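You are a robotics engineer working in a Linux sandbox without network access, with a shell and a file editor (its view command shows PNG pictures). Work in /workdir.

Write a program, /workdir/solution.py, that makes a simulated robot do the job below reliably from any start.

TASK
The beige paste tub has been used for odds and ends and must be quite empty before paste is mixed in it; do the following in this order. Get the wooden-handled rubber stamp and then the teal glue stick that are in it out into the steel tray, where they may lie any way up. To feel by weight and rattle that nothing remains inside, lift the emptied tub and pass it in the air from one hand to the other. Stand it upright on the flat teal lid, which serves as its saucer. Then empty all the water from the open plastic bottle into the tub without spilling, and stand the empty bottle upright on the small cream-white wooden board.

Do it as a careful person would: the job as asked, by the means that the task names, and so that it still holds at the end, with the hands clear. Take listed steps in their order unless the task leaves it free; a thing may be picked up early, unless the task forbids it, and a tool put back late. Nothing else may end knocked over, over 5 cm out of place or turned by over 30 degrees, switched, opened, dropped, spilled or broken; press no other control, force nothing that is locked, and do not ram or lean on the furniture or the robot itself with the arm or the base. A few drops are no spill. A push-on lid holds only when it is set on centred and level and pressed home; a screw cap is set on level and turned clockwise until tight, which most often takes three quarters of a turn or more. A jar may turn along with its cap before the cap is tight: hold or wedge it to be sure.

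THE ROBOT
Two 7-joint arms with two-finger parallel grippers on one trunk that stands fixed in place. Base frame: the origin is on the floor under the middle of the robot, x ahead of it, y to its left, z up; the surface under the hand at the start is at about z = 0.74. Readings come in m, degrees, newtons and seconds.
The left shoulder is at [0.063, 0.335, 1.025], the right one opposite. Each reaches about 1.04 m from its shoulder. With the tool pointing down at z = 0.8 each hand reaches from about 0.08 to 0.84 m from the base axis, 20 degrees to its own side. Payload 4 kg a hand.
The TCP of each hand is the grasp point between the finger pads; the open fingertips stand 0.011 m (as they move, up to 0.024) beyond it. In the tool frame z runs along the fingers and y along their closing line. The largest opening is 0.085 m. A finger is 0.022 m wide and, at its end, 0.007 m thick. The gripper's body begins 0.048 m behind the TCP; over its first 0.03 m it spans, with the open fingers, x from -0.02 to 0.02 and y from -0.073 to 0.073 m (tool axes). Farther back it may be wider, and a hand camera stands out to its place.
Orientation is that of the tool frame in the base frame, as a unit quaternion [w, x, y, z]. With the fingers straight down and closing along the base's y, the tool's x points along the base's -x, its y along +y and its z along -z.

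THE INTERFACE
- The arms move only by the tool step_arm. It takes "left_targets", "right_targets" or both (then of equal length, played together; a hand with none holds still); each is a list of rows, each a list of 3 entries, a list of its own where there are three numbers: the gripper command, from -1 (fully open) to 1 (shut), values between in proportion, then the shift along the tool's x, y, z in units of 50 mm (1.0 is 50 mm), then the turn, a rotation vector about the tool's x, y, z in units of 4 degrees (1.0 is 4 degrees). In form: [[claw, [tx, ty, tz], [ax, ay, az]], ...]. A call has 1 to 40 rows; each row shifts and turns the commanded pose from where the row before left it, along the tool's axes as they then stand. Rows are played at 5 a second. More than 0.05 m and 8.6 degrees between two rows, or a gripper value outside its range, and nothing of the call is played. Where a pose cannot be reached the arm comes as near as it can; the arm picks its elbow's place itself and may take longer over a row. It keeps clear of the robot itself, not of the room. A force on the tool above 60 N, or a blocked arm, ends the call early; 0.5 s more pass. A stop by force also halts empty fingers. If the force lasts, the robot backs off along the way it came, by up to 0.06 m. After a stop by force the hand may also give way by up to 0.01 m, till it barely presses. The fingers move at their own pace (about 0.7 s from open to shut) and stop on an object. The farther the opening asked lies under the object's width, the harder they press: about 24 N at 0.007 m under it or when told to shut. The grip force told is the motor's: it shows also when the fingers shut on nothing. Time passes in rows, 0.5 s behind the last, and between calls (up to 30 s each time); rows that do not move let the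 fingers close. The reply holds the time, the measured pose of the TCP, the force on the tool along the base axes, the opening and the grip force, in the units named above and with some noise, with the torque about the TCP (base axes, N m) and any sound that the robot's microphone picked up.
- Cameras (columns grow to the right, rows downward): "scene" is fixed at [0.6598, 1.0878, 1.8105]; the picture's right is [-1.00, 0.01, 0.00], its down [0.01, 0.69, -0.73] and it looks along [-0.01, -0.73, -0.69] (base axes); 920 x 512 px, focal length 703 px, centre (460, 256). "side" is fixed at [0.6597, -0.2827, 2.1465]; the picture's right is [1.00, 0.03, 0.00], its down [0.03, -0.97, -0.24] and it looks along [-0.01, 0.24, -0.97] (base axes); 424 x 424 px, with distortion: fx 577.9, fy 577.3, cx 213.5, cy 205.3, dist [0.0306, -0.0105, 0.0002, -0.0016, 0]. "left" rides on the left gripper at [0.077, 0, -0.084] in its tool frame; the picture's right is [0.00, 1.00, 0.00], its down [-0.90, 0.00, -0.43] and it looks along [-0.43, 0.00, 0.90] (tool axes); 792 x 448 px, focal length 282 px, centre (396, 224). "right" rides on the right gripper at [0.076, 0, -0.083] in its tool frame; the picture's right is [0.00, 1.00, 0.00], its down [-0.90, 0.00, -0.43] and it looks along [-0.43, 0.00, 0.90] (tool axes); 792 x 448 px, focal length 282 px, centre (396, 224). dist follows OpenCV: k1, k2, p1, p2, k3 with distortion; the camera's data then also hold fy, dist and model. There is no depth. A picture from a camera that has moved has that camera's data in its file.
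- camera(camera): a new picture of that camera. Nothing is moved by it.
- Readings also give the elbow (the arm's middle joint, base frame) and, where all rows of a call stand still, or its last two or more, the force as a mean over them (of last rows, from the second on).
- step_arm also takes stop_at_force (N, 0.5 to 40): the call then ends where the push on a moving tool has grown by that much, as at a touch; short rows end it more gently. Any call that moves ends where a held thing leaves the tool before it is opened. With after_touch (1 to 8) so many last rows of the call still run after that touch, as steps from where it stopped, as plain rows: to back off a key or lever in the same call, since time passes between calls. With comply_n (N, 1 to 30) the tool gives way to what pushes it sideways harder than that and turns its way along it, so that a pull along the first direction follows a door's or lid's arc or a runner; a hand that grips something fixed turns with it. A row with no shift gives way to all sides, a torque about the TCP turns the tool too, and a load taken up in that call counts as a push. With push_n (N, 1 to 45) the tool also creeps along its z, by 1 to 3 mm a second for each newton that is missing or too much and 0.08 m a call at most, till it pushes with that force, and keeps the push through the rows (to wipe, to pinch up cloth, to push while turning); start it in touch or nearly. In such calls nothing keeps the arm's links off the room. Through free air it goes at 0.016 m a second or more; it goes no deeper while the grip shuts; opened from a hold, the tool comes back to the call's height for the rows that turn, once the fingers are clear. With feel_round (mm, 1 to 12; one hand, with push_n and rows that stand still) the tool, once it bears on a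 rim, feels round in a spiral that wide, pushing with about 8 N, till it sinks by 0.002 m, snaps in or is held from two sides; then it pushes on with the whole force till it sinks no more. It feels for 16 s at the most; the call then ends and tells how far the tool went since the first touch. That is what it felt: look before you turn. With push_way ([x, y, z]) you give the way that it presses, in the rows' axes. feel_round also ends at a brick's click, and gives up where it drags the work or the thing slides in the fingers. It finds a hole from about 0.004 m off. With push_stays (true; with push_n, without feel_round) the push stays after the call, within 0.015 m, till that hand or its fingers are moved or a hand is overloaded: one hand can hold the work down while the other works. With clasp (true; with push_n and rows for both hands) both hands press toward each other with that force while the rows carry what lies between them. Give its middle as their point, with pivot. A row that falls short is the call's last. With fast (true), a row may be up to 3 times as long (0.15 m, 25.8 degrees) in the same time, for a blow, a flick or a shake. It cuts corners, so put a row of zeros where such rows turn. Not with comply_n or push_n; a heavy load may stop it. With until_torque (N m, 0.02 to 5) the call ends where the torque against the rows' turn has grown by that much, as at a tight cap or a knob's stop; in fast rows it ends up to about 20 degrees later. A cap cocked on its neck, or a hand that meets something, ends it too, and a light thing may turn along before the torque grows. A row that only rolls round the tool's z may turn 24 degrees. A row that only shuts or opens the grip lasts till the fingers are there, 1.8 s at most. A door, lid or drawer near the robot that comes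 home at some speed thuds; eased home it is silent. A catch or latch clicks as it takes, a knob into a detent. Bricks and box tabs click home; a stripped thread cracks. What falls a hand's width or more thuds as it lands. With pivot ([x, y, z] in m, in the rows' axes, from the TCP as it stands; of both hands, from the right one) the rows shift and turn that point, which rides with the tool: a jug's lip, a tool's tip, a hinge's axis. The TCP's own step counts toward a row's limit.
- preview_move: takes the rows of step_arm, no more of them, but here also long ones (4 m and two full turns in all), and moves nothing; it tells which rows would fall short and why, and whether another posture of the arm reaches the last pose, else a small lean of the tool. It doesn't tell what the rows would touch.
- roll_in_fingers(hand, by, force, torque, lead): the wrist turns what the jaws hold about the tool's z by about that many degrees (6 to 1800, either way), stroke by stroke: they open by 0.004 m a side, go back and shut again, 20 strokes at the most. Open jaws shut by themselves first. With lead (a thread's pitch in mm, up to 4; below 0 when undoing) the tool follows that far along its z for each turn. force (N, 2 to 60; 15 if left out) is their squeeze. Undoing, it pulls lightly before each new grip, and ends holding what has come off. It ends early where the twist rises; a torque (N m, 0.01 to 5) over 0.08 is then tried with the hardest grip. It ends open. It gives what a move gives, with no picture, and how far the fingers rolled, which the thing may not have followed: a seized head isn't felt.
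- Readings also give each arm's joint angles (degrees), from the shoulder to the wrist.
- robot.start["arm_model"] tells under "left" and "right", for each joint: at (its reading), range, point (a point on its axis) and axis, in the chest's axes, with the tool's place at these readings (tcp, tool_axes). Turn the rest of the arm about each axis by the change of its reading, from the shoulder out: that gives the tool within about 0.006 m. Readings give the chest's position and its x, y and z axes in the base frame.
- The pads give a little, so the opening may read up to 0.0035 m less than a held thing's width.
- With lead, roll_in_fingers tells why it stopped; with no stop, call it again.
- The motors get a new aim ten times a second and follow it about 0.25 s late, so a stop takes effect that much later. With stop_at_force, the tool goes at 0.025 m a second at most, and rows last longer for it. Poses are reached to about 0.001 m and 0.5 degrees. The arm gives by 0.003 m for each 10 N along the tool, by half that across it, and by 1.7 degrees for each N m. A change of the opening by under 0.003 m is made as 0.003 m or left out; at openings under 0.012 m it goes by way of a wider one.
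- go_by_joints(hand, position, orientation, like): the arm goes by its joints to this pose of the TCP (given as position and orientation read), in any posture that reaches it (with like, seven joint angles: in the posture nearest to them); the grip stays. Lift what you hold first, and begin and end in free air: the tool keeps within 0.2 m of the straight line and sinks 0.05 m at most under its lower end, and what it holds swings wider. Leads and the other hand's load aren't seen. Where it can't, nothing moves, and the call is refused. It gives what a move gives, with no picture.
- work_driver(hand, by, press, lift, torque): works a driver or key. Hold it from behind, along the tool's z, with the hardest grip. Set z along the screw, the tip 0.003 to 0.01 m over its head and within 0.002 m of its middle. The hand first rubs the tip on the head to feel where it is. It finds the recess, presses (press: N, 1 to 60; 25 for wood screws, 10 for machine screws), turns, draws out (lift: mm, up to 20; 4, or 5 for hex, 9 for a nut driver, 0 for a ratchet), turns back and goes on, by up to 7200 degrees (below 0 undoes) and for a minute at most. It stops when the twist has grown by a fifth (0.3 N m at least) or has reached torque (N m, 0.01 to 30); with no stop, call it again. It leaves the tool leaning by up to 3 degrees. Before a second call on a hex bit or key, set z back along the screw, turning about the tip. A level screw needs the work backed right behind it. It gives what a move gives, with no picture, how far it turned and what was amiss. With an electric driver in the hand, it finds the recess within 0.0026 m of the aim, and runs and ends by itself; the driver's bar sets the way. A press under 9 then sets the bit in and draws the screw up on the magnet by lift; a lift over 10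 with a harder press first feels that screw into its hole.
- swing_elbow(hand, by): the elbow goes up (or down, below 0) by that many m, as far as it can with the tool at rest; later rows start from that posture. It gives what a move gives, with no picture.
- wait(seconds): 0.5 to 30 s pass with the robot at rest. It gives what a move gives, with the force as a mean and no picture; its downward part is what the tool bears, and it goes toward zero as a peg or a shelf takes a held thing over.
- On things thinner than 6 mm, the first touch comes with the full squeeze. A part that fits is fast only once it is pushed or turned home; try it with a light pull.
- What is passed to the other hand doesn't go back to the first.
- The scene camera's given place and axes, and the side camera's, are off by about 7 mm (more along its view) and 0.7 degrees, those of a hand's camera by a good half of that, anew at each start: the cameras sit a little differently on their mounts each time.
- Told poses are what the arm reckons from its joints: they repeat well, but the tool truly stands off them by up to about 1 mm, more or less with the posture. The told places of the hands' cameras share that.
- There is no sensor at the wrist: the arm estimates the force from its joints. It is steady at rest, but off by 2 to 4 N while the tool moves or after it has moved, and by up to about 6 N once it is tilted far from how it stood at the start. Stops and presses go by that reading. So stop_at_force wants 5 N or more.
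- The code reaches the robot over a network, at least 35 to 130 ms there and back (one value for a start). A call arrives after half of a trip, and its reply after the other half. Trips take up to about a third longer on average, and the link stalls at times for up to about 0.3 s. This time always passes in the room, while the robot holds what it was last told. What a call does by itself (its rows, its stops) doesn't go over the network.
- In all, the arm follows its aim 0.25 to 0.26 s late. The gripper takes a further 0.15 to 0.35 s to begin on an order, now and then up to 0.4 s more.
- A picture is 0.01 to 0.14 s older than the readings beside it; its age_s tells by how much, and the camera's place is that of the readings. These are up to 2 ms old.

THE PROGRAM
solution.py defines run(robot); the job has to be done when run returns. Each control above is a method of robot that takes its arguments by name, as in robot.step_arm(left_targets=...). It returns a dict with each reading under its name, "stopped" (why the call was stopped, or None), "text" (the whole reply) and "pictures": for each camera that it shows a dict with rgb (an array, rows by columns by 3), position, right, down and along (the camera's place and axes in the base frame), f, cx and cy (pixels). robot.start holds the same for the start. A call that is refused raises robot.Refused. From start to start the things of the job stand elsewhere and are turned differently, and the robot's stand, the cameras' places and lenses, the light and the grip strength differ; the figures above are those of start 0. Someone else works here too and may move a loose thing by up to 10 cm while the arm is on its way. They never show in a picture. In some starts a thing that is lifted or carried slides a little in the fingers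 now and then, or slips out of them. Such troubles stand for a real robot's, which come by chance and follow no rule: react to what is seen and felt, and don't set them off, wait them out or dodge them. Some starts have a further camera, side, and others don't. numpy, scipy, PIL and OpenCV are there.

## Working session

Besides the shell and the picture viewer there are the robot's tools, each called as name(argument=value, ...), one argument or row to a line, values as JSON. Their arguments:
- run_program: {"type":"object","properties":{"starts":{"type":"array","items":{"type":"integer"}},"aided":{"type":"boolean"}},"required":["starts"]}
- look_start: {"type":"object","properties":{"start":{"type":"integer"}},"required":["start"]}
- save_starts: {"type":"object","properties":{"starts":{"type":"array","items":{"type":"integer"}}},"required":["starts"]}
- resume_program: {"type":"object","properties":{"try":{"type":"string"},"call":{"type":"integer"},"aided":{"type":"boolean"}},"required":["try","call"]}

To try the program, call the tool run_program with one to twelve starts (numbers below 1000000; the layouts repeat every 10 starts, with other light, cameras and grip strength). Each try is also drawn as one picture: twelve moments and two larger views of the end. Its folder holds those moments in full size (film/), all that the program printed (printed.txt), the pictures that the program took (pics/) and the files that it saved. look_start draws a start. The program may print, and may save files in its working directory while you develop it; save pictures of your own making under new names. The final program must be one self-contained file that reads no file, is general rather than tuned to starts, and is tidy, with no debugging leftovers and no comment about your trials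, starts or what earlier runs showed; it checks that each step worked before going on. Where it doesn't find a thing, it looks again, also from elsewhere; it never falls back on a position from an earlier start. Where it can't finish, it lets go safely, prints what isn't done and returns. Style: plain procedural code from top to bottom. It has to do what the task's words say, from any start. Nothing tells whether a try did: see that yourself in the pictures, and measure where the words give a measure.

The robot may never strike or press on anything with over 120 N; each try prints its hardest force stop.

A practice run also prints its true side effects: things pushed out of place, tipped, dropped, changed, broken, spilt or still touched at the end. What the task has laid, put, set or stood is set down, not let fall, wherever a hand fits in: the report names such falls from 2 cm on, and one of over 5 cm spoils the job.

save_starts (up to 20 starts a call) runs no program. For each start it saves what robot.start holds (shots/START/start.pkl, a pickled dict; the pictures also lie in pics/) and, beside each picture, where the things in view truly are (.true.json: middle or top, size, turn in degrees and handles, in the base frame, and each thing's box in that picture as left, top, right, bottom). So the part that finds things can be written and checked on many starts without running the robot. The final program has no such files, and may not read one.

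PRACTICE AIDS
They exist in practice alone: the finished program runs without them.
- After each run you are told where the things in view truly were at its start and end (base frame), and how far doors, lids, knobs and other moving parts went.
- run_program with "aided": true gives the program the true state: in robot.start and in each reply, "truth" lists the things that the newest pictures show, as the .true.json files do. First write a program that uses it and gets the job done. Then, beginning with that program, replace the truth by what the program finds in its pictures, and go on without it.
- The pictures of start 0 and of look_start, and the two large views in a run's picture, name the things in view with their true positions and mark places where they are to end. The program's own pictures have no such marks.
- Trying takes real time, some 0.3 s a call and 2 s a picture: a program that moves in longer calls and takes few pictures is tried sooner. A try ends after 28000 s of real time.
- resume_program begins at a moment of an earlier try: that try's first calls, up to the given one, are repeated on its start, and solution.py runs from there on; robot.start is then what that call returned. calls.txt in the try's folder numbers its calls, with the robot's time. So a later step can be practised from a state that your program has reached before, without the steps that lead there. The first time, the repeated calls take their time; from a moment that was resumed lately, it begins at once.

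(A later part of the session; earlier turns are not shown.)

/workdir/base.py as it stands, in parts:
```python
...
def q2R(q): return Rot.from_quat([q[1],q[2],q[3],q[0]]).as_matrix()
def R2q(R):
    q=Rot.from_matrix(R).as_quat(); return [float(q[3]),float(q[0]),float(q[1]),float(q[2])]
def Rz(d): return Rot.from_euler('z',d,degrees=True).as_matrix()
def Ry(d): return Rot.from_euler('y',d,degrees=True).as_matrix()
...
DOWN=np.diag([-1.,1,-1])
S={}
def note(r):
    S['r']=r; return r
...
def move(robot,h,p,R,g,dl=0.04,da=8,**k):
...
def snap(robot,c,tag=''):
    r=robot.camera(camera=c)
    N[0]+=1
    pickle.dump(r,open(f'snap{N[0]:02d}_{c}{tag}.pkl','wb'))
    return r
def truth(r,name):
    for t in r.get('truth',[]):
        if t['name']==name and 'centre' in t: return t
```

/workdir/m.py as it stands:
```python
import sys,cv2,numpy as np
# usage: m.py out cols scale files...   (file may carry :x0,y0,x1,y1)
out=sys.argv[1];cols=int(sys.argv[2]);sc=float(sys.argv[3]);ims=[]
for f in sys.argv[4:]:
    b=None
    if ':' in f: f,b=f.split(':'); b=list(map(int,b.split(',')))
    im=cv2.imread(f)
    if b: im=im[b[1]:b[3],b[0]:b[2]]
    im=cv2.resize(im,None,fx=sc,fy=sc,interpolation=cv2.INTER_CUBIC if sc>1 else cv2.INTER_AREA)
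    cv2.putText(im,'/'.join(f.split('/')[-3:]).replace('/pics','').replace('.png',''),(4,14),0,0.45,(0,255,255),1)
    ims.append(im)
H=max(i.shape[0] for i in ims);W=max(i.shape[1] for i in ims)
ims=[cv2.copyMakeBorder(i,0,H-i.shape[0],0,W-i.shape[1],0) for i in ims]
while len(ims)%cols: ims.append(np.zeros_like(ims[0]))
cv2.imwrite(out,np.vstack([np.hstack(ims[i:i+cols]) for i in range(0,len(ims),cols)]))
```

View /workdir/v/a.png

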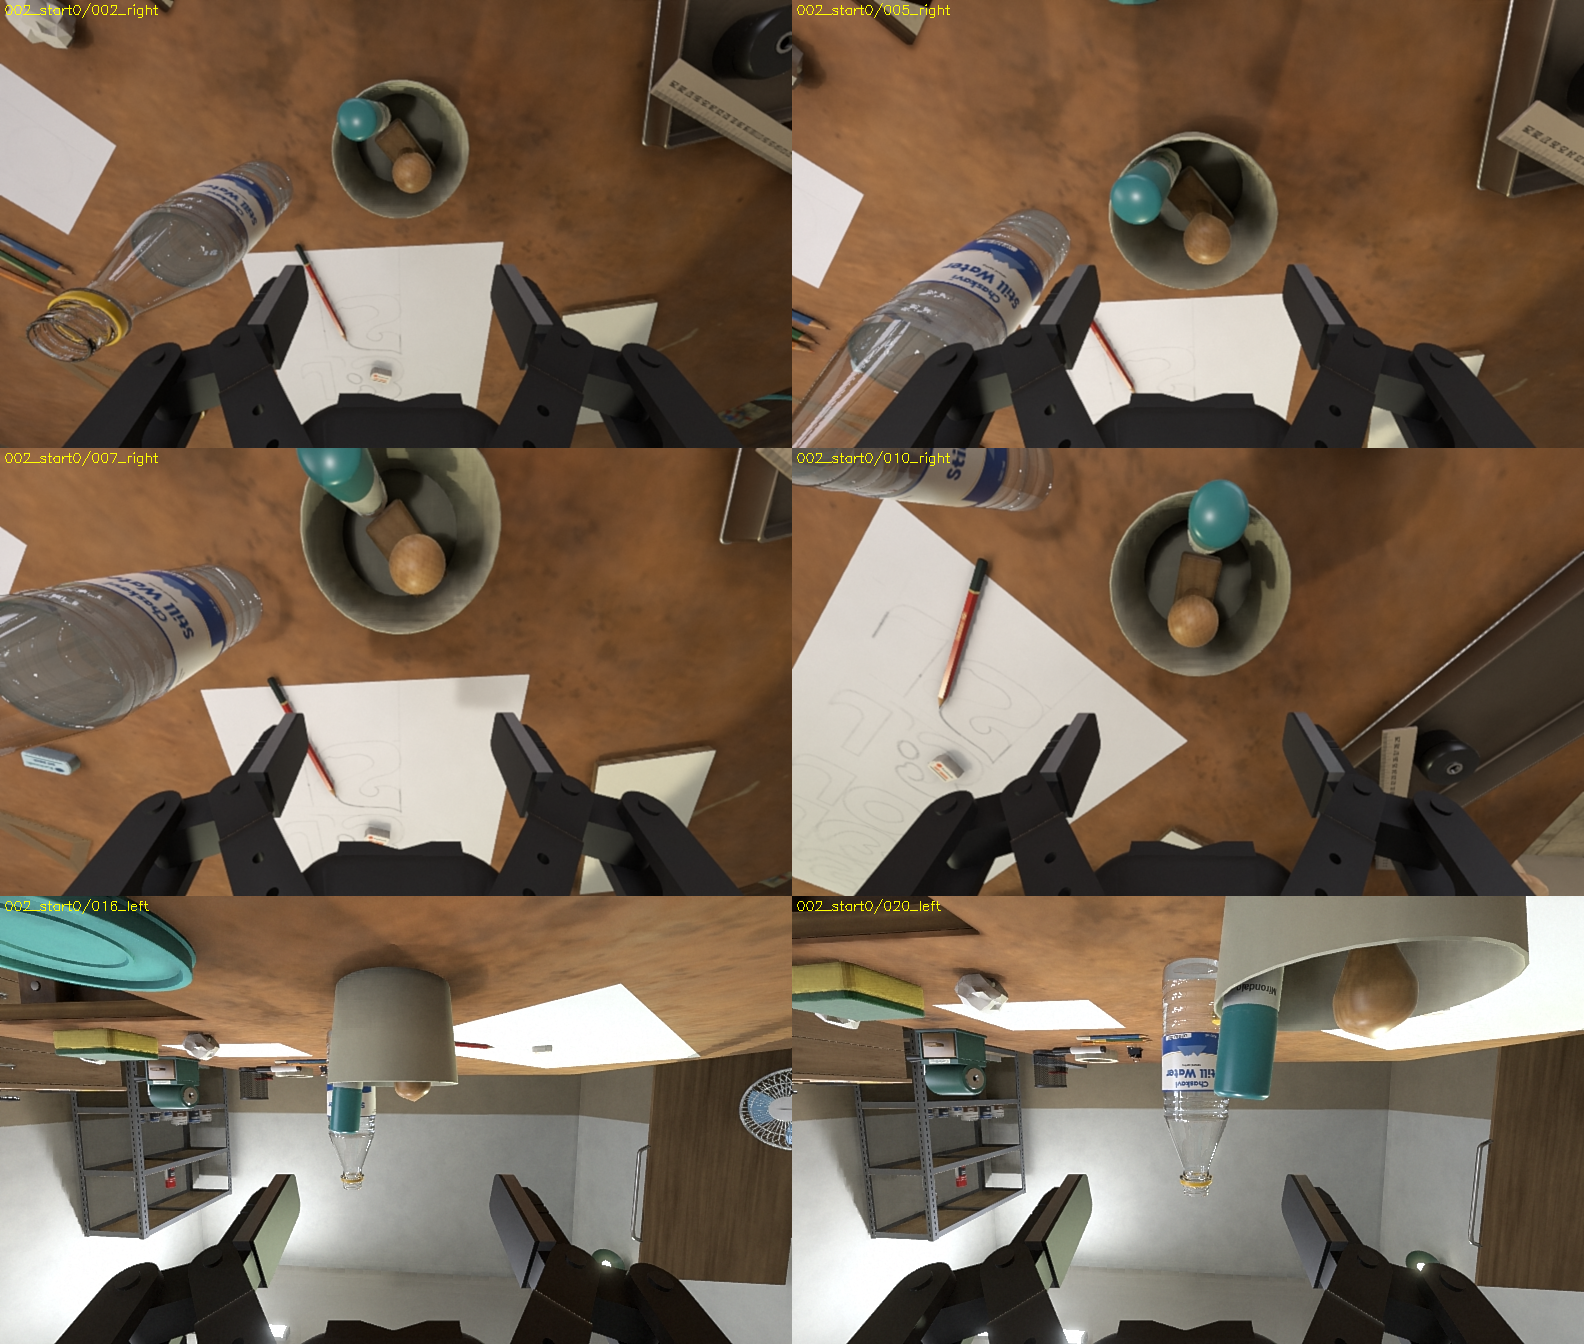

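```bash
cd /workdir; cat >> base.py <<'E'
def fk(h,q):
    m=S['model'][h]; R=np.eye(3); t=np.array(S['chest']); pts=[];axs=[]
    for i in range(7):
        a=np.array(m['axis'][i]); a/=np.linalg.norm(a); p=np.array(m['point'][i])
        pts.append(R@p+t); axs.append(R@a)
        Ri=Rot.from_rotvec(a*np.radians(q[i]-m['at'][i])).as_matrix()
        t=t+R@(p-Ri@p); R=R@Ri
    return R@np.array(m['tcp'])+t, R@np.array(m['tool_axes']).T, np.array(pts), np.array(axs)
def init(robot):
    note(robot.start)
    if 'arm_model' in robot.start:
        S['model']=robot.start['arm_model']; S['chest']=robot.start['chest position']
def tool(yaw,pitch,roll=0):
    # z points toward heading yaw, pitch degrees below level; camera on top for roll 0
    return Rz(yaw)@Ry(pitch)@np.array([[0,0,1.],[0,-1,0],[1,0,0]])@Rz(roll)
E
cat > t1.py <<'E'
exec(open('base.py').read())
d=pickle.load(open('shots/0/start.pkl','rb'))
S['model']=d['arm_model'];S['chest']=d['chest position']
np.set_printoptions(precision=4,suppress=True)
for h,q in [('right',[17.5, 52.0, -18.7, 45.7, 14.7, 84.3, 149.4]),('left',[50.9, 48.6, 23.4, 122.9, 21.6, -65.3, 158.7]),('right',[0]*7),('left',[0]*7)]:
    p,R,pts,axs=fk(h,q); print(p,R2q(R)); print(R); print(np.hstack([pts,axs]))
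print(tool(0,90),tool(0,0))
for s in range(20):
    d=pickle.load(open(f'shots/{s}/start.pkl','rb'))
    o=[]
    for h in('left','right'):
        c=d['pictures'][h];R=q2R(d[h+'_orientation'])
        o+=list(R.T@(c['position']-d[h+'_position']))+list(R.T@c['along'])
    print(s,np.array(o),d['left_joint angles'][6],d['right_joint angles'][6])
E
python3 t1.py
cat > ex2.py <<'E'
def run(robot):
    init(robot)
    move(robot,'right',[0.45,-0.12,1.0],tool(0,90)@Rz(-90),-1)
    move(robot,'left',[0.35,0.35,1.15],tool(-90,90),-1)
    move(robot,'left',[0.45,0.2,1.12],tool(-90,-20),-1)
    snap(robot,'left')
    move(robot,'right',[0.45,-0.12,1.0],tool(0,90),-1)
    snap(robot,'left')
    move(robot,'right',[0.45,-0.12,1.0],tool(0,90),0)
    snap(robot,'right')
    move(robot,'right',[0.45,-0.12,1.0],tool(-90,90),0)
    snap(robot,'left')
    move(robot,'right',[0.45,-0.12,1.0],tool(-90,90),1)
    r=robot.wait(seconds=1); print(r['text'])
    snap(robot,'left')
    snap(robot,'right')
E
cat base.py ex2.py > solution.py
```

```text
[ 0.6407 -0.0709  0.9447] [-0.0021797730284799847, -0.0020317528552277397, 0.9999949440428618, -0.0011101615167666671]
[[-1.     -0.0041 -0.0044]
 [-0.0041  1.     -0.0022]
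 [ 0.0044 -0.0022 -1.    ]]
[[ 0.0601 -0.33    0.8963  0.      0.      1.    ]
 [ 0.0617 -0.3352  1.0247 -0.3006  0.9537  0.    ]
 [ 0.2218 -0.2914  1.1542 -0.7516 -0.2369 -0.6157]
 [ 0.3768 -0.2362  1.2853 -0.473   0.844   0.2527]
 [ 0.5518 -0.1245  1.2652 -0.854  -0.5098  0.1041]
 [ 0.6421 -0.0704  1.2542 -0.5126  0.8587  0.0003]
 [ 0.6413 -0.0706  1.0868  0.0044  0.0022  1.    ]]
[ 0.5498 -0.0996  0.8998] [0.5216742630114065, 0.3464415864661358, 0.7409176977483574, -0.24264203189391323]
[[-0.2157  0.7665  0.6049]
 [ 0.2602  0.6422 -0.721 ]
 [-0.9412  0.0019 -0.338 ]]
[[ 0.0601  0.33    0.8963  0.      0.     -1.    ]
 [ 0.0643  0.3333  1.0247  0.776   0.6308  0.    ]
 [ 0.1688  0.2149  1.1639  0.4731 -0.5821  0.6613]
 [ 0.2648  0.0875  1.3011  0.5466  0.7827  0.2978]
 [ 0.3287  0.1098  1.1038  0.3232  0.131  -0.9372]
 [ 0.3628  0.1236  1.0045  0.7926  0.5037  0.3436]
 [ 0.4639  0.0028  0.9478  0.6049 -0.721  -0.338 ]]
[ 0.06   -0.3286  2.0692] [-1.3387536508160114e-05, -1.7514304105530192e-05, -2.1327282640729978e-05, 0.9999999995295851]
[[-1.  0. -0.]
 [-0. -1. -0.]
 [-0. -0.  1.]]
[[ 0.0601 -0.33    0.8963  0.      0.      1.    ]
 [ 0.0601 -0.3354  1.0247  0.0001  1.      0.    ]
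 [ 0.0601 -0.3418  1.2351 -0.      0.     -1.    ]
 [ 0.0601 -0.3354  1.4454 -0.      1.      0.    ]
 [ 0.0601 -0.329   1.6538  0.0001  0.0001 -1.    ]
 [ 0.06   -0.3288  1.7597  0.      1.      0.    ]
 [ 0.06   -0.3286  1.9271  0.      0.     -1.    ]]
[0.0601 0.3286 2.0693] [3.5427415192486957e-05, -5.7070099944917706e-05, 4.132536474415188e-05, 0.9999999968900581]
[[-1.     -0.0001 -0.0001]
 [ 0.0001 -1.      0.0001]
 [-0.0001  0.0001  1.    ]]
[[ 0.0601  0.33    0.8963  0.      0.     -1.    ]
 [ 0.0601  0.3354  1.0247 -0.0001  1.      0.    ]
 [ 0.0601  0.3418  1.2351  0.     -0.      1.    ]
 [ 0.0601  0.3354  1.4454  0.      1.     -0.    ]
 [ 0.0601  0.329   1.6539 -0.0001  0.      1.    ]
 [ 0.0601  0.3288  1.7598  0.0001  1.      0.    ]
 [ 0.0601  0.3286  1.9272 -0.0001  0.0001  1.    ]]
[[ 1.  0.  0.]
 [ 0. -1.  0.]
 [ 0.  0. -1.]] [[ 0.  0.  1.]
 [ 0. -1.  0.]
 [ 1.  0.  0.]]
0 [ 0.0768 -0.002  -0.0841 -0.4297  0.0001  0.903   0.0755  0.0001 -0.0826
 -0.429   0.0007  0.9033] 147.0 146.4
1 [ 0.0769  0.0019 -0.0842 -0.4313  0.0002  0.9022  0.0773 -0.0005 -0.0837
 -0.431   0.0009  0.9024] 144.3 142.3
2 [ 0.0751  0.0005 -0.0841 -0.4285 -0.0012  0.9035  0.0771  0.0004 -0.0836
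 -0.4286 -0.0016  0.9035] 143.4 148.3
3 [ 0.0759  0.0009 -0.0845 -0.4301 -0.0005  0.9028  0.0772  0.0002 -0.0842
 -0.4306  0.0002  0.9025] 142.7 147.5
4 [ 0.0779  0.0014 -0.0844 -0.4307  0.0004  0.9025  0.0771 -0.0003 -0.0842
 -0.4306 -0.0002  0.9026] 143.1 147.0
5 [ 0.0767 -0.0017 -0.0842 -0.431  -0.0007  0.9024  0.0763  0.0001 -0.0837
 -0.4303  0.0003  0.9027] 145.2 139.0
6 [ 0.0753 -0.0005 -0.0843 -0.4318  0.0004  0.902   0.0769  0.0001 -0.0841
 -0.4311  0.0009  0.9024] 142.3 124.5
7 [ 0.0757  0.0011 -0.0845 -0.4309  0.0012  0.9024  0.0772 -0.0001 -0.0843
 -0.4299  0.0012  0.9029] 152.1 145.4
8 [ 0.0758 -0.0007 -0.0842 -0.4319  0.001   0.9019  0.0769  0.0006 -0.0842
 -0.43   -0.0004  0.9028] 138.0 129.3
9 [ 0.0767  0.0014 -0.0843 -0.4305 -0.0011  0.9026  0.0772  0.     -0.0842
 -0.4297 -0.0001  0.9029] 145.4 140.1
10 [ 0.0762  0.001  -0.0844 -0.4304  0.0005  0.9026  0.0769  0.0002 -0.0844
 -0.4297  0.001   0.903 ] 141.8 147.6
11 [ 0.0752  0.0003 -0.0842 -0.4304 -0.0009  0.9026  0.0772  0.0004 -0.084
 -0.4304 -0.0005  0.9027] 141.2 144.7
12 [ 0.0754 -0.0007 -0.0842 -0.4313  0.0006  0.9022  0.0768  0.0005 -0.0839
 -0.4313  0.0006  0.9022] 148.6 145.0
13 [ 0.0781 -0.0015 -0.0846 -0.4294  0.0001  0.9031  0.0766 -0.0002 -0.0837
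 -0.4288  0.0007  0.9034] 141.8 142.9
14 [ 0.0761  0.0014 -0.0844 -0.4298  0.0016  0.903   0.0774  0.0002 -0.0841
 -0.43    0.0011  0.9028] 142.6 155.0
15 [ 0.077  -0.0013 -0.0844 -0.4304  0.0008  0.9027  0.0764 -0.0001 -0.0839
 -0.4304  0.0014  0.9026] 150.7 142.9
16 [ 0.0759 -0.0004 -0.0846 -0.4309  0.0005  0.9024  0.0768  0.0003 -0.0839
 -0.4309  0.0006  0.9024] 143.6 128.3
17 [ 0.0751  0.0001 -0.0843 -0.4302 -0.0004  0.9027  0.077   0.0003 -0.0834
 -0.4297  0.0001  0.9031] 147.1 145.5
18 [ 0.0777  0.0011 -0.0844 -0.4302 -0.0001  0.9028  0.0769 -0.0004 -0.0842
 -0.4295  0.0005  0.9031] 142.8 143.0
19 [ 0.076  -0.0018 -0.0843 -0.4301 -0.001   0.9027  0.0765  0.0003 -0.0839
 -0.4295 -0.0012  0.9031] 156.4 146.4
```

run_program(
  starts=[0],
)

```text
start 0: the program ran to its end; ended at 20 s after 14 calls; force stops 0; side effects: none; picture: runs/003_start0/film.png
truly, at the start (base frame, m): rubber stamp middle [0.623, -0.063, 0.791], turned -142.0 degrees; steel tray top [0.466, 0.218, 0.744], turned -166.0 degrees; glue stick middle [0.583, -0.095, 0.808], turned -139.0 degrees; paste tub middle [0.611, -0.071, 0.778], turned -140.0 degrees; tub lid middle [0.424, -0.108, 0.746], turned -142.0 degrees; water bottle middle [0.66, -0.219, 0.846], turned -131.0 degrees; primed board middle [0.958, 0.234, 0.744], turned -169.0 degrees; steel tray middle [0.466, 0.218, 0.753], turned -166.0 degrees
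truly, at the end (base frame, m): rubber stamp middle [0.623, -0.063, 0.791], turned -142.0 degrees; steel tray top [0.466, 0.218, 0.744], turned -166.0 degrees; glue stick middle [0.583, -0.095, 0.808], turned -139.0 degrees; paste tub middle [0.611, -0.071, 0.778], turned -140.0 degrees; tub lid middle [0.424, -0.108, 0.746], turned -142.0 degrees; water bottle middle [0.66, -0.219, 0.846], turned -131.0 degrees; primed board middle [0.958, 0.234, 0.744], turned -169.0 degrees; paper ball middle [0.509, -0.367, 0.757]; pot sharpener middle [0.532, 0.231, 0.76], turned -135.0 degrees; steel tray middle [0.466, 0.218, 0.753], turned -166.0 degrees; ruler middle [0.611, 0.28, 0.764], turned -112.0 degrees; sponge middle [0.41, -0.453, 0.756]; HB pencil middle [0.814, -0.172, 0.744], turned -164.0 degrees; lid middle [0.735, -0.354, 0.746], turned -135.0 degrees
move right [ 0.45 -0.12  1.  ] err [ 0.0004  0.0001 -0.0002] 0.27 None t 3.0 w 0.0853 F [-1.4, -2.0, 1.8] q [20.7, 21.4, -10.6, 89.1, 4.1, 70.1, 58.1] []
move left [0.35 0.35 1.15] err [-0.0001  0.0002 -0.0009] 0.2 None t 6.0 w 0.0853 F [-0.5, -1.5, 0.5] q [12.8, -3.7, 15.6, 91.1, 1.1, 92.6, 92.9] []
move left [0.45 0.2  1.12] err [0.0009 0.0004 0.0008] 0.26 None t 9.4 w 0.0853 F [-3.5, -0.8, -3.4] q [-27.8, 48.1, -7.5, 111.5, -74.6, 111.6, 157.3] []
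move right [ 0.45 -0.12  1.  ] err [ 0.0004 -0.0006  0.0001] 0.28 None t 12.4 w 0.0853 F [-0.8, -0.7, 0.4] q [32.8, 20.4, 6.7, 90.0, -2.6, 69.6, -25.8] []
move right [ 0.45 -0.12  1.  ] err [-0.0005  0.0009 -0.0007] 0.2 None t 13.9 w 0.0428 F [-0.6, -1.8, 3.5] q [32.9, 20.4, 6.7, 90.1, -2.5, 69.4, -25.9] []
move right [ 0.45 -0.12  1.  ] err [-0.0001 -0.0002  0.0006] 0.36 None t 17.0 w 0.0428 F [-0.6, 0.4, -0.3] q [46.5, 21.5, 26.4, 90.2, -10.1, 70.9, -108.6] []
move right [ 0.45 -0.12  1.  ] err [ 0.0002 -0.0007  0.0005] 0.34 None t 18.5 w 0.0 F [-2.2, 0.4, 0.9] q [46.5, 21.3, 26.3, 90.4, -9.8, 70.5, -108.2] []
t: 20.1
left_position: [0.4507, 0.2004, 1.1209]
left_orientation: [0.577, 0.406, -0.406, 0.58]
left_wrist_force: [-3.6, -0.5, -3.4]
left_mean force: [-3.61, -0.48, -3.41]
left_ft_torque: [-0.45, 0.02, 0.23]
left_gripper_width: 0.0853
left_grasp_force: 0.0
left_joint angles: [-27.7, 47.9, -7.4, 111.5, -74.6, 111.6, 157.2]
left_elbow: [0.3332, 0.48, 1.3081]
right_position: [0.4502, -0.1207, 1.0006]
right_orientation: [-0.001, 0.709, -0.705, 0.0]
right_wrist_force: [-2.2, 0.3, 0.9]
right_mean force: [-2.17, 0.41, 0.96]
right_ft_torque: [-0.04, -0.32, 0.04]
right_gripper_width: 0.0
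right_grasp_force: 19.4
right_joint angles: [46.5, 21.3, 26.3, 90.4, -9.8, 70.5, -108.2]
right_elbow: [0.1709, -0.2211, 1.416]
chest position: [0.0001, 0.0, 1.0247]
chest axes: [[1.0, 0.0, 0.0], [0.0, 1.0, 0.0], [0.0, 0.0, 1.0]]
```

```bash
cd /workdir; P=runs/003_start0/pics; ls $P | grep png | tr '\n' ' '; python3 m.py v/a.png 2 1 $(ls $P/*.png | grep -v 000_)
```

```text
000_left.png 000_right.png 000_scene.png 000_side.png 005_left.png 008_left.png 010_right.png 012_left.png 016_left.png 017_right.png 
```

View /workdir/v/a.png

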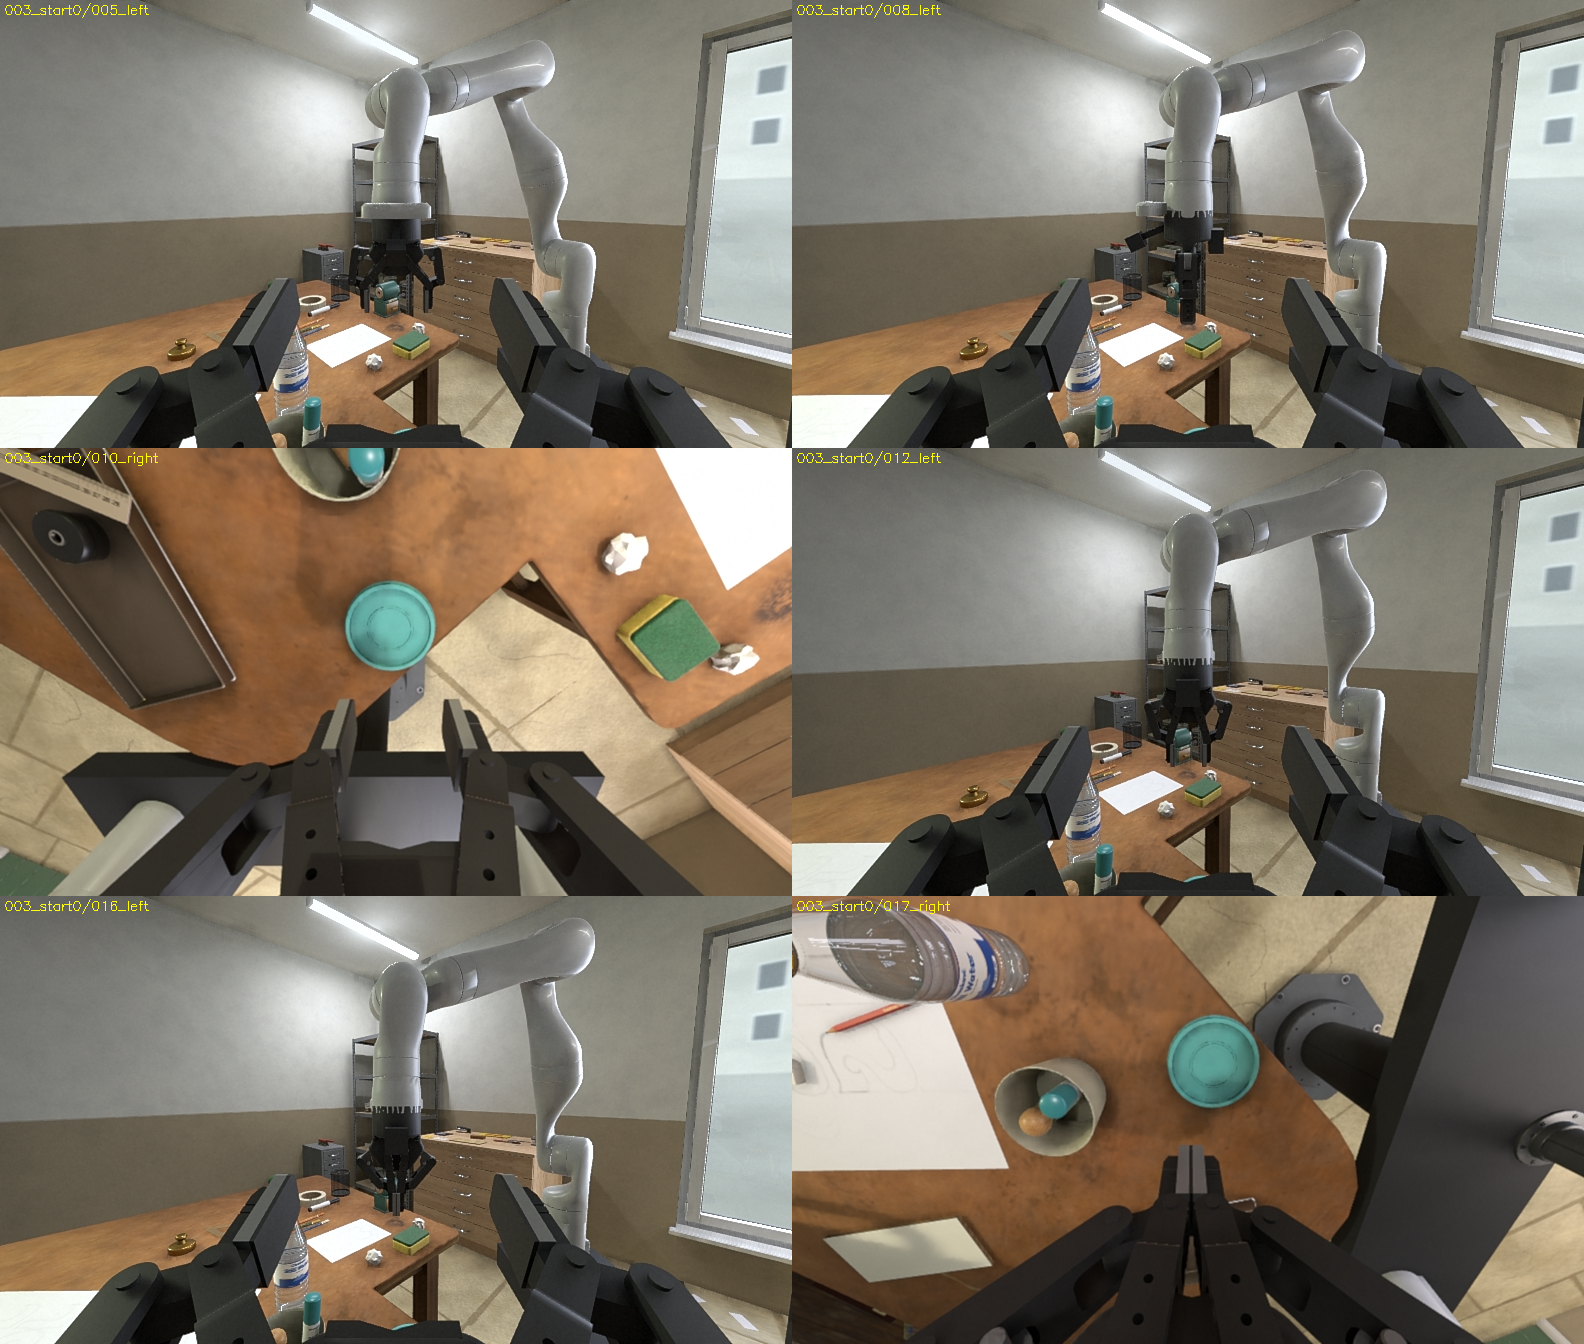

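```bash
cd /workdir; cat >> base.py <<'E'
def rotvec(R):
    return cv2.Rodrigues(R)[0].ravel()
def ik(h,p,R,q,it=30):
    lim=np.array(S['model'][h]['range']); q=np.array(q,float)
    for k in range(it):
        p0,R0,pts,axs=fk(h,q)
        e=np.r_[p-p0,0.3*rotvec(R@R0.T)]
        if np.linalg.norm(e)<2e-4: break
        J=np.vstack([np.cross(axs,p0-pts).T,0.3*axs.T])
        n=np.linalg.norm(e)
        if n>0.08: e*=0.08/n
        dq=J.T@np.linalg.solve(J@J.T+1e-4*np.eye(6),e)
        q=np.clip(q+np.degrees(dq),lim[:,0],lim[:,1])
    return q,np.linalg.norm(e)
def track(h,q,p1,R1):
    p0,R0=fk(h,q)[:2]; rv=rotvec(R0.T@R1)
    n=int(max(1,np.linalg.norm(p1-p0)/0.02,np.degrees(np.linalg.norm(rv))/4))
    for i in range(1,n+1):
        q,e=ik(h,p0+(p1-p0)*i/n,R0@Rot.from_rotvec(rv*i/n).as_matrix(),q)
    return q,e
E
cat > t1.py <<'E'
exec(open('base.py').read())
d=pickle.load(open('shots/0/start.pkl','rb'))
S['model']=d['arm_model'];S['chest']=d['chest position']
np.set_printoptions(precision=1,suppress=True)
A=np.array
def T(h,q,p,R,want):
    print(track(h,A(q),A(p),R)[0],want)
r0=d['right_joint angles'];l0=d['left_joint angles']
T('right',r0,[0.45,-0.12,1.0],tool(0,90)@Rz(-90),[20.7, 21.4, -10.6, 89.1, 4.1, 70.1, 58.1])
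T('left',l0,[0.35,0.35,1.15],tool(-90,90),[12.8, -3.7, 15.6, 91.1, 1.1, 92.6, 92.9])
T('left',[12.8, -3.7, 15.6, 91.1, 1.1, 92.6, 92.9],[0.45,0.2,1.12],tool(-90,-20),[-27.8, 48.1, -7.5, 111.5, -74.6, 111.6, 157.3])
T('right',[20.7, 21.4, -10.6, 89.1, 4.1, 70.1, 58.1],[0.45,-0.12,1.0],tool(0,90),[32.8, 20.4, 6.7, 90.0, -2.6, 69.6, -25.8])
T('right',[32.9, 20.4, 6.7, 90.1, -2.5, 69.4, -25.9],[0.45,-0.12,1.0],tool(-90,90),[46.5, 21.5, 26.4, 90.2, -10.1, 70.9, -108.6])
T('right',r0,[0.641,-0.071,0.945],DOWN,[17.5, 52.0, -18.7, 45.7, 14.7, 84.3, 149.4])
T('left',l0,[0.53,0.03,0.87],Rz(-50)@Ry(-70)@DOWN,[24.7, 51.4, 12.8, 135.4, 35.1, -80.3, 174.9])
T('left',[24.7, 51.4, 12.8, 135.4, 35.1, -80.3, 174.9],[0.55,-0.1,0.9],Rz(-50)@Ry(-70)@DOWN,[50.9, 48.6, 23.5, 122.9, 21.6, -65.3, 158.6])
E
python3 t1.py
```

```text
[ 20.9  21.1 -10.2  89.4   3.9  69.8  58.2] [20.7, 21.4, -10.6, 89.1, 4.1, 70.1, 58.1]
[13.9 -3.8 16.6 91.   1.1 92.7 92.7] [12.8, -3.7, 15.6, 91.1, 1.1, 92.6, 92.9]
[-22.1  47.6   0.7 111.8 -76.1 117.  158.8] [-27.8, 48.1, -7.5, 111.5, -74.6, 111.6, 157.3]
[ 33.6  20.5   7.7  89.9  -2.9  69.8 -25.4] [32.8, 20.4, 6.7, 90.0, -2.6, 69.6, -25.8]
[  45.8   21.3   25.1   90.4   -9.4   70.4 -109. ] [46.5, 21.5, 26.4, 90.2, -10.1, 70.9, -108.6]
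[ 17.8  51.6 -17.6  46.2  13.8  83.7 149.6] [17.5, 52.0, -18.7, 45.7, 14.7, 84.3, 149.4]
[ 24.8  51.7  13.  135.4  35.2 -81.  175. ] [24.7, 51.4, 12.8, 135.4, 35.1, -80.3, 174.9]
[ 39.8  46.6   7.8 122.4  19.  -60.8 170.4] [50.9, 48.6, 23.5, 122.9, 21.6, -65.3, 158.6]
```

```bash
cd /workdir; cat >> base.py <<'E'
def G(w): return float(np.clip(1-2*w/0.0853,-1,1))
def grip(robot,h,g,n=1):
    r=note(robot.step_arm(**{h+'_targets':[[g,[0,0,0],[0,0,0]]]*n}))
    print('grip',h,g,r[h+'_gripper_width'],r[h+'_grasp_force'],r[h+'_wrist_force'],r['stopped'],r['t'])
    return r
def show(r,*names):
    for n in names:
        t=truth(r,n); print('   T',n,t and {k:v for k,v in t.items() if k not in('name','box','size')})
E
cat > ex3.py <<'E'
def run(robot):
    init(robot)
    h='right'
    st=truth(robot.start,'rubber stamp'); k=np.array(st['handles'][0])
    R=tool(40,90)
    move(robot,'left',[0.3,0.45,1.15],tool(-90,90),-1)
    move(robot,h,S['r'][h+'_position'],tool(90,90),-1)
    move(robot,h,k+[0,0,0.1],R,G(0.05))
    snap(robot,h)
    move(robot,h,k+[0,0,0.003],R,G(0.05),dl=0.02)
    snap(robot,h)
    grip(robot,h,1)
    show(snap(robot,h),'rubber stamp','glue stick','paste tub')
    for dz in (0.01,0.02,0.035,0.06,0.1,0.13):
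        move(robot,h,k+[0,0,0.003+dz],R,1,dl=0.005)
        show(snap(robot,h),'rubber stamp','glue stick','paste tub')
    snap(robot,'scene')
    tr=np.array([0.43,0.21,0.744])
    R=tool(70,90)
    move(robot,h,tr+[0,0,0.2],R,1); show(snap(robot,h),'rubber stamp')
    move(robot,h,tr+[0,0,0.09],R,1)
    r=move(robot,h,tr+[0,0,0.05],R,1,dl=0.004,stop_at_force=5); print(r['text'][:700])
    show(snap(robot,h),'rubber stamp')
    grip(robot,h,G(0.05))
    move(robot,h,tr+[0,0,0.2],R,G(0.05)); show(snap(robot,h),'rubber stamp')
    move(robot,h,k+[0,0,0.13],tool(40,90),G(0.05)); show(snap(robot,h),'glue stick','paste tub')
E
cat base.py ex3.py > solution.py
```

```text
(no output)
```

run_program(
  starts=[0,1,2],
  aided=true,
)

```text
start 0: the program ran to its end; ended at 33 s after 31 calls; force stops 0; side effects: none; picture: runs/004_start0/film.png
truly, at the start (base frame, m): rubber stamp middle [0.623, -0.063, 0.791], turned -142.0 degrees; steel tray top [0.466, 0.218, 0.744], turned -166.0 degrees; glue stick middle [0.583, -0.095, 0.808], turned -139.0 degrees; paste tub middle [0.611, -0.071, 0.778], turned -140.0 degrees; tub lid middle [0.424, -0.108, 0.746], turned -142.0 degrees; water bottle middle [0.66, -0.219, 0.846], turned -131.0 degrees; primed board middle [0.958, 0.234, 0.744], turned -169.0 degrees; steel tray middle [0.466, 0.218, 0.753], turned -166.0 degrees
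truly, at the end (base frame, m): rubber stamp middle [0.43, 0.207, 0.795], turned -114.0 degrees; steel tray top [0.466, 0.218, 0.744], turned -166.0 degrees; glue stick middle [0.41, 0.159, 0.812], turned -111.0 degrees; paste tub middle [0.423, 0.194, 0.782], turned -111.0 degrees; tub lid middle [0.424, -0.108, 0.746], turned -142.0 degrees; water bottle middle [0.66, -0.219, 0.846], turned -131.0 degrees; primed board middle [0.958, 0.234, 0.744], turned -169.0 degrees; HB pencil middle [0.814, -0.172, 0.744], turned -164.0 degrees; pot sharpener middle [0.532, 0.231, 0.76], turned -135.0 degrees; lid middle [0.735, -0.354, 0.746], turned -135.0 degrees; paper ball middle [0.509, -0.367, 0.757]; steel tray middle [0.466, 0.218, 0.753], turned -166.0 degrees; ruler middle [0.611, 0.28, 0.764], turned -112.0 degrees; eraser middle [0.967, -0.102, 0.746], turned 71.0 degrees
937], 'yaw': -141.0, 'tilt': 7, 'foot_top_z': [0.888, 0.987]}
   T paste tub {'centre': [0.612, -0.071, 0.907], 'yaw': -141.0, 'tilt': 1, 'foot_top_z': [0.869, 0.946]}
move right [0.43  0.21  0.944] err [-0.001  -0.0008 -0.0017] 0.44 None t 24.6 w 0.0313 F [-1.0, -0.1, 1.5] q [52.1, 54.3, -11.6, 40.1, 9.7, 86.1, 10.7] []
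   T rubber stamp {'centre': [0.43, 0.207, 0.917], 'yaw': -113.0, 'tilt': 5, 'foot_top_z': [0.876, 0.959], 'handles': [[0.43, 0.209, 0.939]]}
move right [0.43  0.21  0.834] err [0.0006 0.0005 0.0002] 0.26 None t 25.8 w 0.0313 F [-0.1, -1.5, 1.6] q [51.5, 58.9, -11.0, 50.4, 10.2, 71.4, 9.2] []
move right [0.43  0.21  0.794] err [0.0003 0.0007 0.0261] 0.4 stopped in row 6 (right hand): the force on the tool changed by as much as was asked; the commanded pose now lies on the row's line, as far along as the tool got t 27.6 w 0.0313 F [0.1, -0.3, 2.9] q [51.6, 60.0, -10.9, 50.8, 10.3, 70.2, 9.1] []
t: 27.6
left_position: [0.3003, 0.4498, 1.1496]
left_orientation: [0.0, -0.706, 0.708, 0.0]
left_wrist_force: [-0.1, -0.3, -0.6]
left_ft_torque: [0.42, -0.2, 0.08]
left_gripper_width: 0.0853
left_grasp_force: 0.1
left_joint angles: [3.8, -7.7, 25.7, 93.9, 3.2, 93.1, 112.1]
left_elbow: [0.0071, 0.3399, 1.442]
right_position: [0.4303, 0.2107, 0.8201]
right_orientation: [0.003, 0.82, 0.572, 0.0]
right_wrist_force: [0.1, -0.3, 2.9]
right_ft_torque: [0.04, 0.15, 0.28]
right_gripper_width: 0.0313
right_grasp_force: 23.6
right_joint angles: [51.6, 60.0, -10.9, 50.8, 10.3, 70.2, 9.1]
right_elbow: [0.2899, -0.0481, 1.236]
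right joints allow a turn about the tool's z of: [210.0, -180.0]
chest position
   T rubber stamp {'centre': [0.431, 0.208, 0.795], 'yaw': -114.0, 'tilt': 6, 'foot_top_z': [0.753, 0.837], 'handles': [[0.432, 0.21, 0.817]]}
grip right -0.17233294255568588 0.0505 0.0 [0.2, -0.6, 1.3] None 29.1
move right [0.43  0.21  0.944] err [ 0.0002 -0.0006 -0.0006] 0.6 None t 30.5 w 0.0505 F [-0.8, 0.6, -0.2] q [51.7, 54.6, -11.7, 39.2, 9.1, 86.8, 11.2] []
   T rubber stamp {'centre': [0.43, 0.207, 0.795], 'yaw': -114.0, 'tilt': 6, 'foot_top_z': [0.753, 0.837], 'handles': [[0.43, 0.209, 0.816]]}
move right [ 0.625 -0.061  0.943] err [ 0.0003 -0.0012  0.0012] 0.17 None t 33.0 w 0.0505 F [-0.5, 0.0, 1.5] q [22.8, 48.7, -6.1, 50.5, 4.5, 80.9, 12.3] []
   T glue stick {'centre': [0.41, 0.159, 0.812], 'yaw': -111.0, 'tilt': 6, 'foot_top_z': [0.762, 0.861]}
   T paste tub {'centre': [0.423, 0.194, 0.782], 'yaw': -111.0, 'tilt': 0, 'foot_top_z': [0.744, 0.819]}

start 1: the program ran to its end; ended at 34 s after 31 calls; force stops 0; side effects: none; picture: runs/004_start1/film.png
truly, at the start (base frame, m): rubber stamp middle [0.623, -0.063, 0.791], turned -142.0 degrees; steel tray top [0.466, 0.218, 0.744], turned -166.0 degrees; glue stick middle [0.583, -0.095, 0.808], turned -139.0 degrees; paste tub middle [0.611, -0.071, 0.778], turned -140.0 degrees; tub lid middle [0.448, -0.133, 0.746], turned -5.0 degrees; water bottle middle [0.528, -0.288, 0.846], turned 46.0 degrees; primed board middle [0.88, 0.132, 0.744], turned 29.0 degrees; pot sharpener middle [0.532, 0.232, 0.76], turned -135.0 degrees; steel tray middle [0.466, 0.218, 0.753], turned -166.0 degrees; paper ball middle [0.509, -0.367, 0.757]; ruler middle [0.611, 0.28, 0.764], turned -112.0 degrees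; sponge middle [0.41, -0.452, 0.756]
truly, at the end (base frame, m): rubber stamp middle [0.428, 0.209, 0.795], turned -112.0 degrees; steel tray top [0.466, 0.218, 0.744], turned -166.0 degrees; glue stick middle [0.409, 0.16, 0.812], turned -109.0 degrees; paste tub middle [0.421, 0.196, 0.782], turned -109.0 degrees; tub lid middle [0.448, -0.133, 0.746], turned -5.0 degrees; water bottle middle [0.528, -0.288, 0.846], turned 46.0 degrees; primed board middle [0.88, 0.132, 0.744], turned 29.0 degrees; HB pencil middle [0.814, -0.171, 0.744], turned -164.0 degrees; pot sharpener middle [0.532, 0.232, 0.76], turned -135.0 degrees; lid middle [0.735, -0.353, 0.746], turned -135.0 degrees; paper ball middle [0.509, -0.367, 0.757]; steel tray middle [0.466, 0.218, 0.753], turned -166.0 degrees; ruler middle [0.611, 0.28, 0.764], turned -112.0 degrees; eraser middle [0.967, -0.102, 0.746], turned 71.0 degrees
': -139.0, 'tilt': 6, 'foot_top_z': [0.888, 0.987]}
   T paste tub {'centre': [0.611, -0.07, 0.908], 'yaw': -140.0, 'tilt': 0, 'foot_top_z': [0.869, 0.946]}
move right [0.43  0.21  0.944] err [ 0.0008 -0.0001 -0.0013] 0.26 None t 25.1 w 0.0313 F [0.5, -1.2, -1.1] q [45.7, 57.7, -35.3, 38.5, 29.4, 89.3, 3.2] []
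   T rubber stamp {'centre': [0.429, 0.208, 0.918], 'yaw': -112.0, 'tilt': 5, 'foot_top_z': [0.877, 0.96], 'handles': [[0.429, 0.21, 0.94]]}
move right [0.43  0.21  0.834] err [-0.0008  0.0011  0.0013] 0.23 None t 26.5 w 0.0313 F [-0.9, 0.2, 0.0] q [43.5, 62.4, -35.3, 50.2, 32.1, 74.8, -0.8] []
move right [0.43  0.21  0.794] err [-0.0013  0.0007  0.0252] 0.12 stopped in row 6 (right hand): the force on the tool changed by as much as was asked; the commanded pose now lies on the row's line, as far along as the tool got t 28.4 w 0.0313 F [-1.3, 0.6, 0.5] q [43.5, 63.4, -34.8, 51.0, 32.3, 73.2, -1.1] []
t: 28.4
left_position: [0.3001, 0.4501, 1.1499]
left_orientation: [0.0, 0.708, -0.706, 0.001]
left_wrist_force: [-0.3, 0.7, 0.4]
left_ft_torque: [0.09, -0.26, 0.02]
left_gripper_width: 0.0851
left_grasp_force: 0.0
left_joint angles: [-38.7, -6.1, -10.0, 93.0, -1.2, 93.0, 118.6]
left_elbow: [0.021, 0.3058, 1.4431]
right_position: [0.4287, 0.2107, 0.8192]
right_orientation: [0.001, 0.819, 0.574, 0.0]
right_wrist_force: [-1.3, 0.6, 0.5]
right_ft_torque: [-0.11, -0.22, 0.02]
right_gripper_width: 0.0313
right_grasp_force: 31.6
right_joint angles: [43.5, 63.4, -34.8, 51.0, 32.3, 73.2, -1.1]
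right_elbow: [0.3361, -0.0771, 1.216]
right joints allow a turn about the tool's z of: [200.0, -190.0]
chest
   T rubber stamp {'centre': [0.428, 0.209, 0.795], 'yaw': -112.0, 'tilt': 6, 'foot_top_z': [0.753, 0.837], 'handles': [[0.429, 0.211, 0.816]]}
grip right -0.17233294255568588 0.0504 0.0 [-1.3, 0.9, 1.2] None 29.7
move right [0.43  0.21  0.944] err [ 0.0002 -0.0013  0.0011] 0.46 None t 31.2 w 0.0504 F [0.0, 0.4, 0.4] q [45.3, 57.4, -35.4, 38.9, 28.8, 89.2, 3.4] []
   T rubber stamp {'centre': [0.428, 0.209, 0.795], 'yaw': -112.0, 'tilt': 6, 'foot_top_z': [0.753, 0.837], 'handles': [[0.428, 0.211, 0.816]]}
move right [ 0.625 -0.061  0.943] err [ 0.     -0.0001 -0.0002] 0.36 None t 33.8 w 0.0504 F [-1.0, -0.5, 1.0] q [13.4, 52.1, -32.6, 50.1, 25.0, 83.2, 2.1] []
   T glue stick {'centre': [0.409, 0.16, 0.812], 'yaw': -109.0, 'tilt': 6, 'foot_top_z': [0.762, 0.861]}
   T paste tub {'centre': [0.421, 0.196, 0.782], 'yaw': -109.0, 'tilt': 0, 'foot_top_z': [0.744, 0.819]}

start 2: the program ran to its end; ended at 33 s after 31 calls; force stops 0; side effects: none; picture: runs/004_start2/film.png
truly, at the start (base frame, m): rubber stamp middle [0.694, -0.063, 0.791], turned -142.0 degrees; steel tray top [0.536, 0.218, 0.744], turned -166.0 degrees; glue stick middle [0.654, -0.095, 0.808], turned -139.0 degrees; paste tub middle [0.682, -0.071, 0.778], turned -140.0 degrees; tub lid middle [0.501, -0.102, 0.746], turned 33.0 degrees; water bottle middle [0.677, -0.263, 0.846], turned 96.0 degrees; primed board middle [0.952, 0.233, 0.744], turned -142.0 degrees
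truly, at the end (base frame, m): rubber stamp middle [0.431, 0.222, 0.804], turned -94.0 degrees; steel tray top [0.536, 0.218, 0.744], turned -166.0 degrees; glue stick middle [0.44, 0.174, 0.828], turned -95.0 degrees; paste tub middle [0.429, 0.208, 0.796], turned -93.0 degrees; tub lid middle [0.501, -0.102, 0.746], turned 33.0 degrees; water bottle middle [0.677, -0.263, 0.846], turned 96.0 degrees; primed board middle [0.952, 0.233, 0.744], turned -142.0 degrees; HB pencil middle [0.885, -0.172, 0.744], turned -164.0 degrees; pot sharpener middle [0.603, 0.231, 0.76], turned -135.0 degrees; lid middle [0.806, -0.354, 0.746], turned -135.0 degrees; paper ball middle [0.579, -0.367, 0.757]; steel tray middle [0.536, 0.218, 0.753], turned -166.0 degrees; ruler middle [0.681, 0.28, 0.764], turned -112.0 degrees; eraser middle [1.038, -0.102, 0.746], turned 71.0 degrees
yaw': -139.0, 'tilt': 6, 'foot_top_z': [0.887, 0.986]}
   T paste tub {'centre': [0.682, -0.07, 0.907], 'yaw': -139.0, 'tilt': 0, 'foot_top_z': [0.869, 0.945]}
move right [0.43  0.21  0.944] err [0.0007 0.0005 0.0009] 0.33 None t 24.7 w 0.0312 F [0.9, -1.6, -1.2] q [49.1, 56.2, -23.1, 37.6, 19.3, 88.7, 6.8] []
   T rubber stamp {'centre': [0.429, 0.209, 0.92], 'yaw': -112.0, 'tilt': 6, 'foot_top_z': [0.878, 0.962], 'handles': [[0.429, 0.211, 0.942]]}
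move right [0.43  0.21  0.834] err [0.0002 0.0007 0.0021] 0.25 None t 26.1 w 0.0312 F [-0.5, -1.3, 4.9] q [47.5, 60.1, -22.1, 50.1, 19.8, 72.7, 4.9] []
move right [0.43  0.21  0.794] err [0.0008 0.0006 0.04  ] 0.49 stopped in row 3 (right hand): the force on the tool changed by as much as was asked; the commanded pose now lies on the row's line, as far along as the tool got t 27.3 w 0.0312 F [0.1, -0.6, 2.3] q [47.5, 60.1, -22.1, 50.4, 19.9, 72.2, 5.3] []
t: 27.3
left_position: [0.2995, 0.4501, 1.1501]
left_orientation: [-0.001, 0.707, -0.707, 0.001]
left_wrist_force: [-0.9, 0.8, 0.5]
left_ft_torque: [-0.17, -0.13, -0.06]
left_gripper_width: 0.0852
left_grasp_force: 0.0
left_joint angles: [3.7, -7.9, 25.5, 94.0, 3.3, 93.1, 111.9]
left_elbow: [0.005, 0.34, 1.4421]
right_position: [0.4308, 0.2106, 0.834]
right_orientation: [-0.002, 0.817, 0.576, 0.002]
right_wrist_force: [0.1, -0.6, 2.3]
right_ft_torque: [0.18, -0.04, 0.15]
right_gripper_width: 0.0312
right_grasp_force: 26.1
right_joint angles: [47.5, 60.1, -22.1, 50.4, 19.9, 72.2, 5.3]
right_elbow: [0.31, -0.066, 1.2358]
right joints allow a turn about the tool's z of: [200.0, -180.0]
chest po
   T rubber stamp {'centre': [0.428, 0.207, 0.809], 'yaw': -111.0, 'tilt': 12, 'foot_top_z': [0.765, 0.854], 'handles': [[0.429, 0.211, 0.831]]}
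grip right -0.17233294255568588 0.0504 0.0 [0.4, -0.6, 1.5] None 28.6
move right [0.43  0.21  0.944] err [ 0.0004  0.0009 -0.001 ] 0.46 None t 30.5 w 0.0504 F [-0.7, -0.4, -0.6] q [49.1, 56.3, -22.2, 37.7, 18.2, 88.5, 7.8] []
   T rubber stamp {'centre': [0.431, 0.222, 0.804], 'yaw': -94.0, 'tilt': 17, 'foot_top_z': [0.758, 0.851], 'handles': [[0.435, 0.226, 0.825]]}
move right [ 0.696 -0.061  0.943] err [ 0.0001 -0.0017  0.0004] 0.26 None t 33.2 w 0.0504 F [-0.3, -1.1, 0.1] q [20.4, 64.6, -15.7, 17.8, 14.1, 98.0, 14.7] []
   T glue stick {'centre': [0.44, 0.174, 0.828], 'yaw': -95.0, 'tilt': 23, 'foot_top_z': [0.778, 0.878]}
   T paste tub {'centre': [0.429, 0.208, 0.796], 'yaw': -93.0, 'tilt': 22, 'foot_top_z': [0.736, 0.856]}
```

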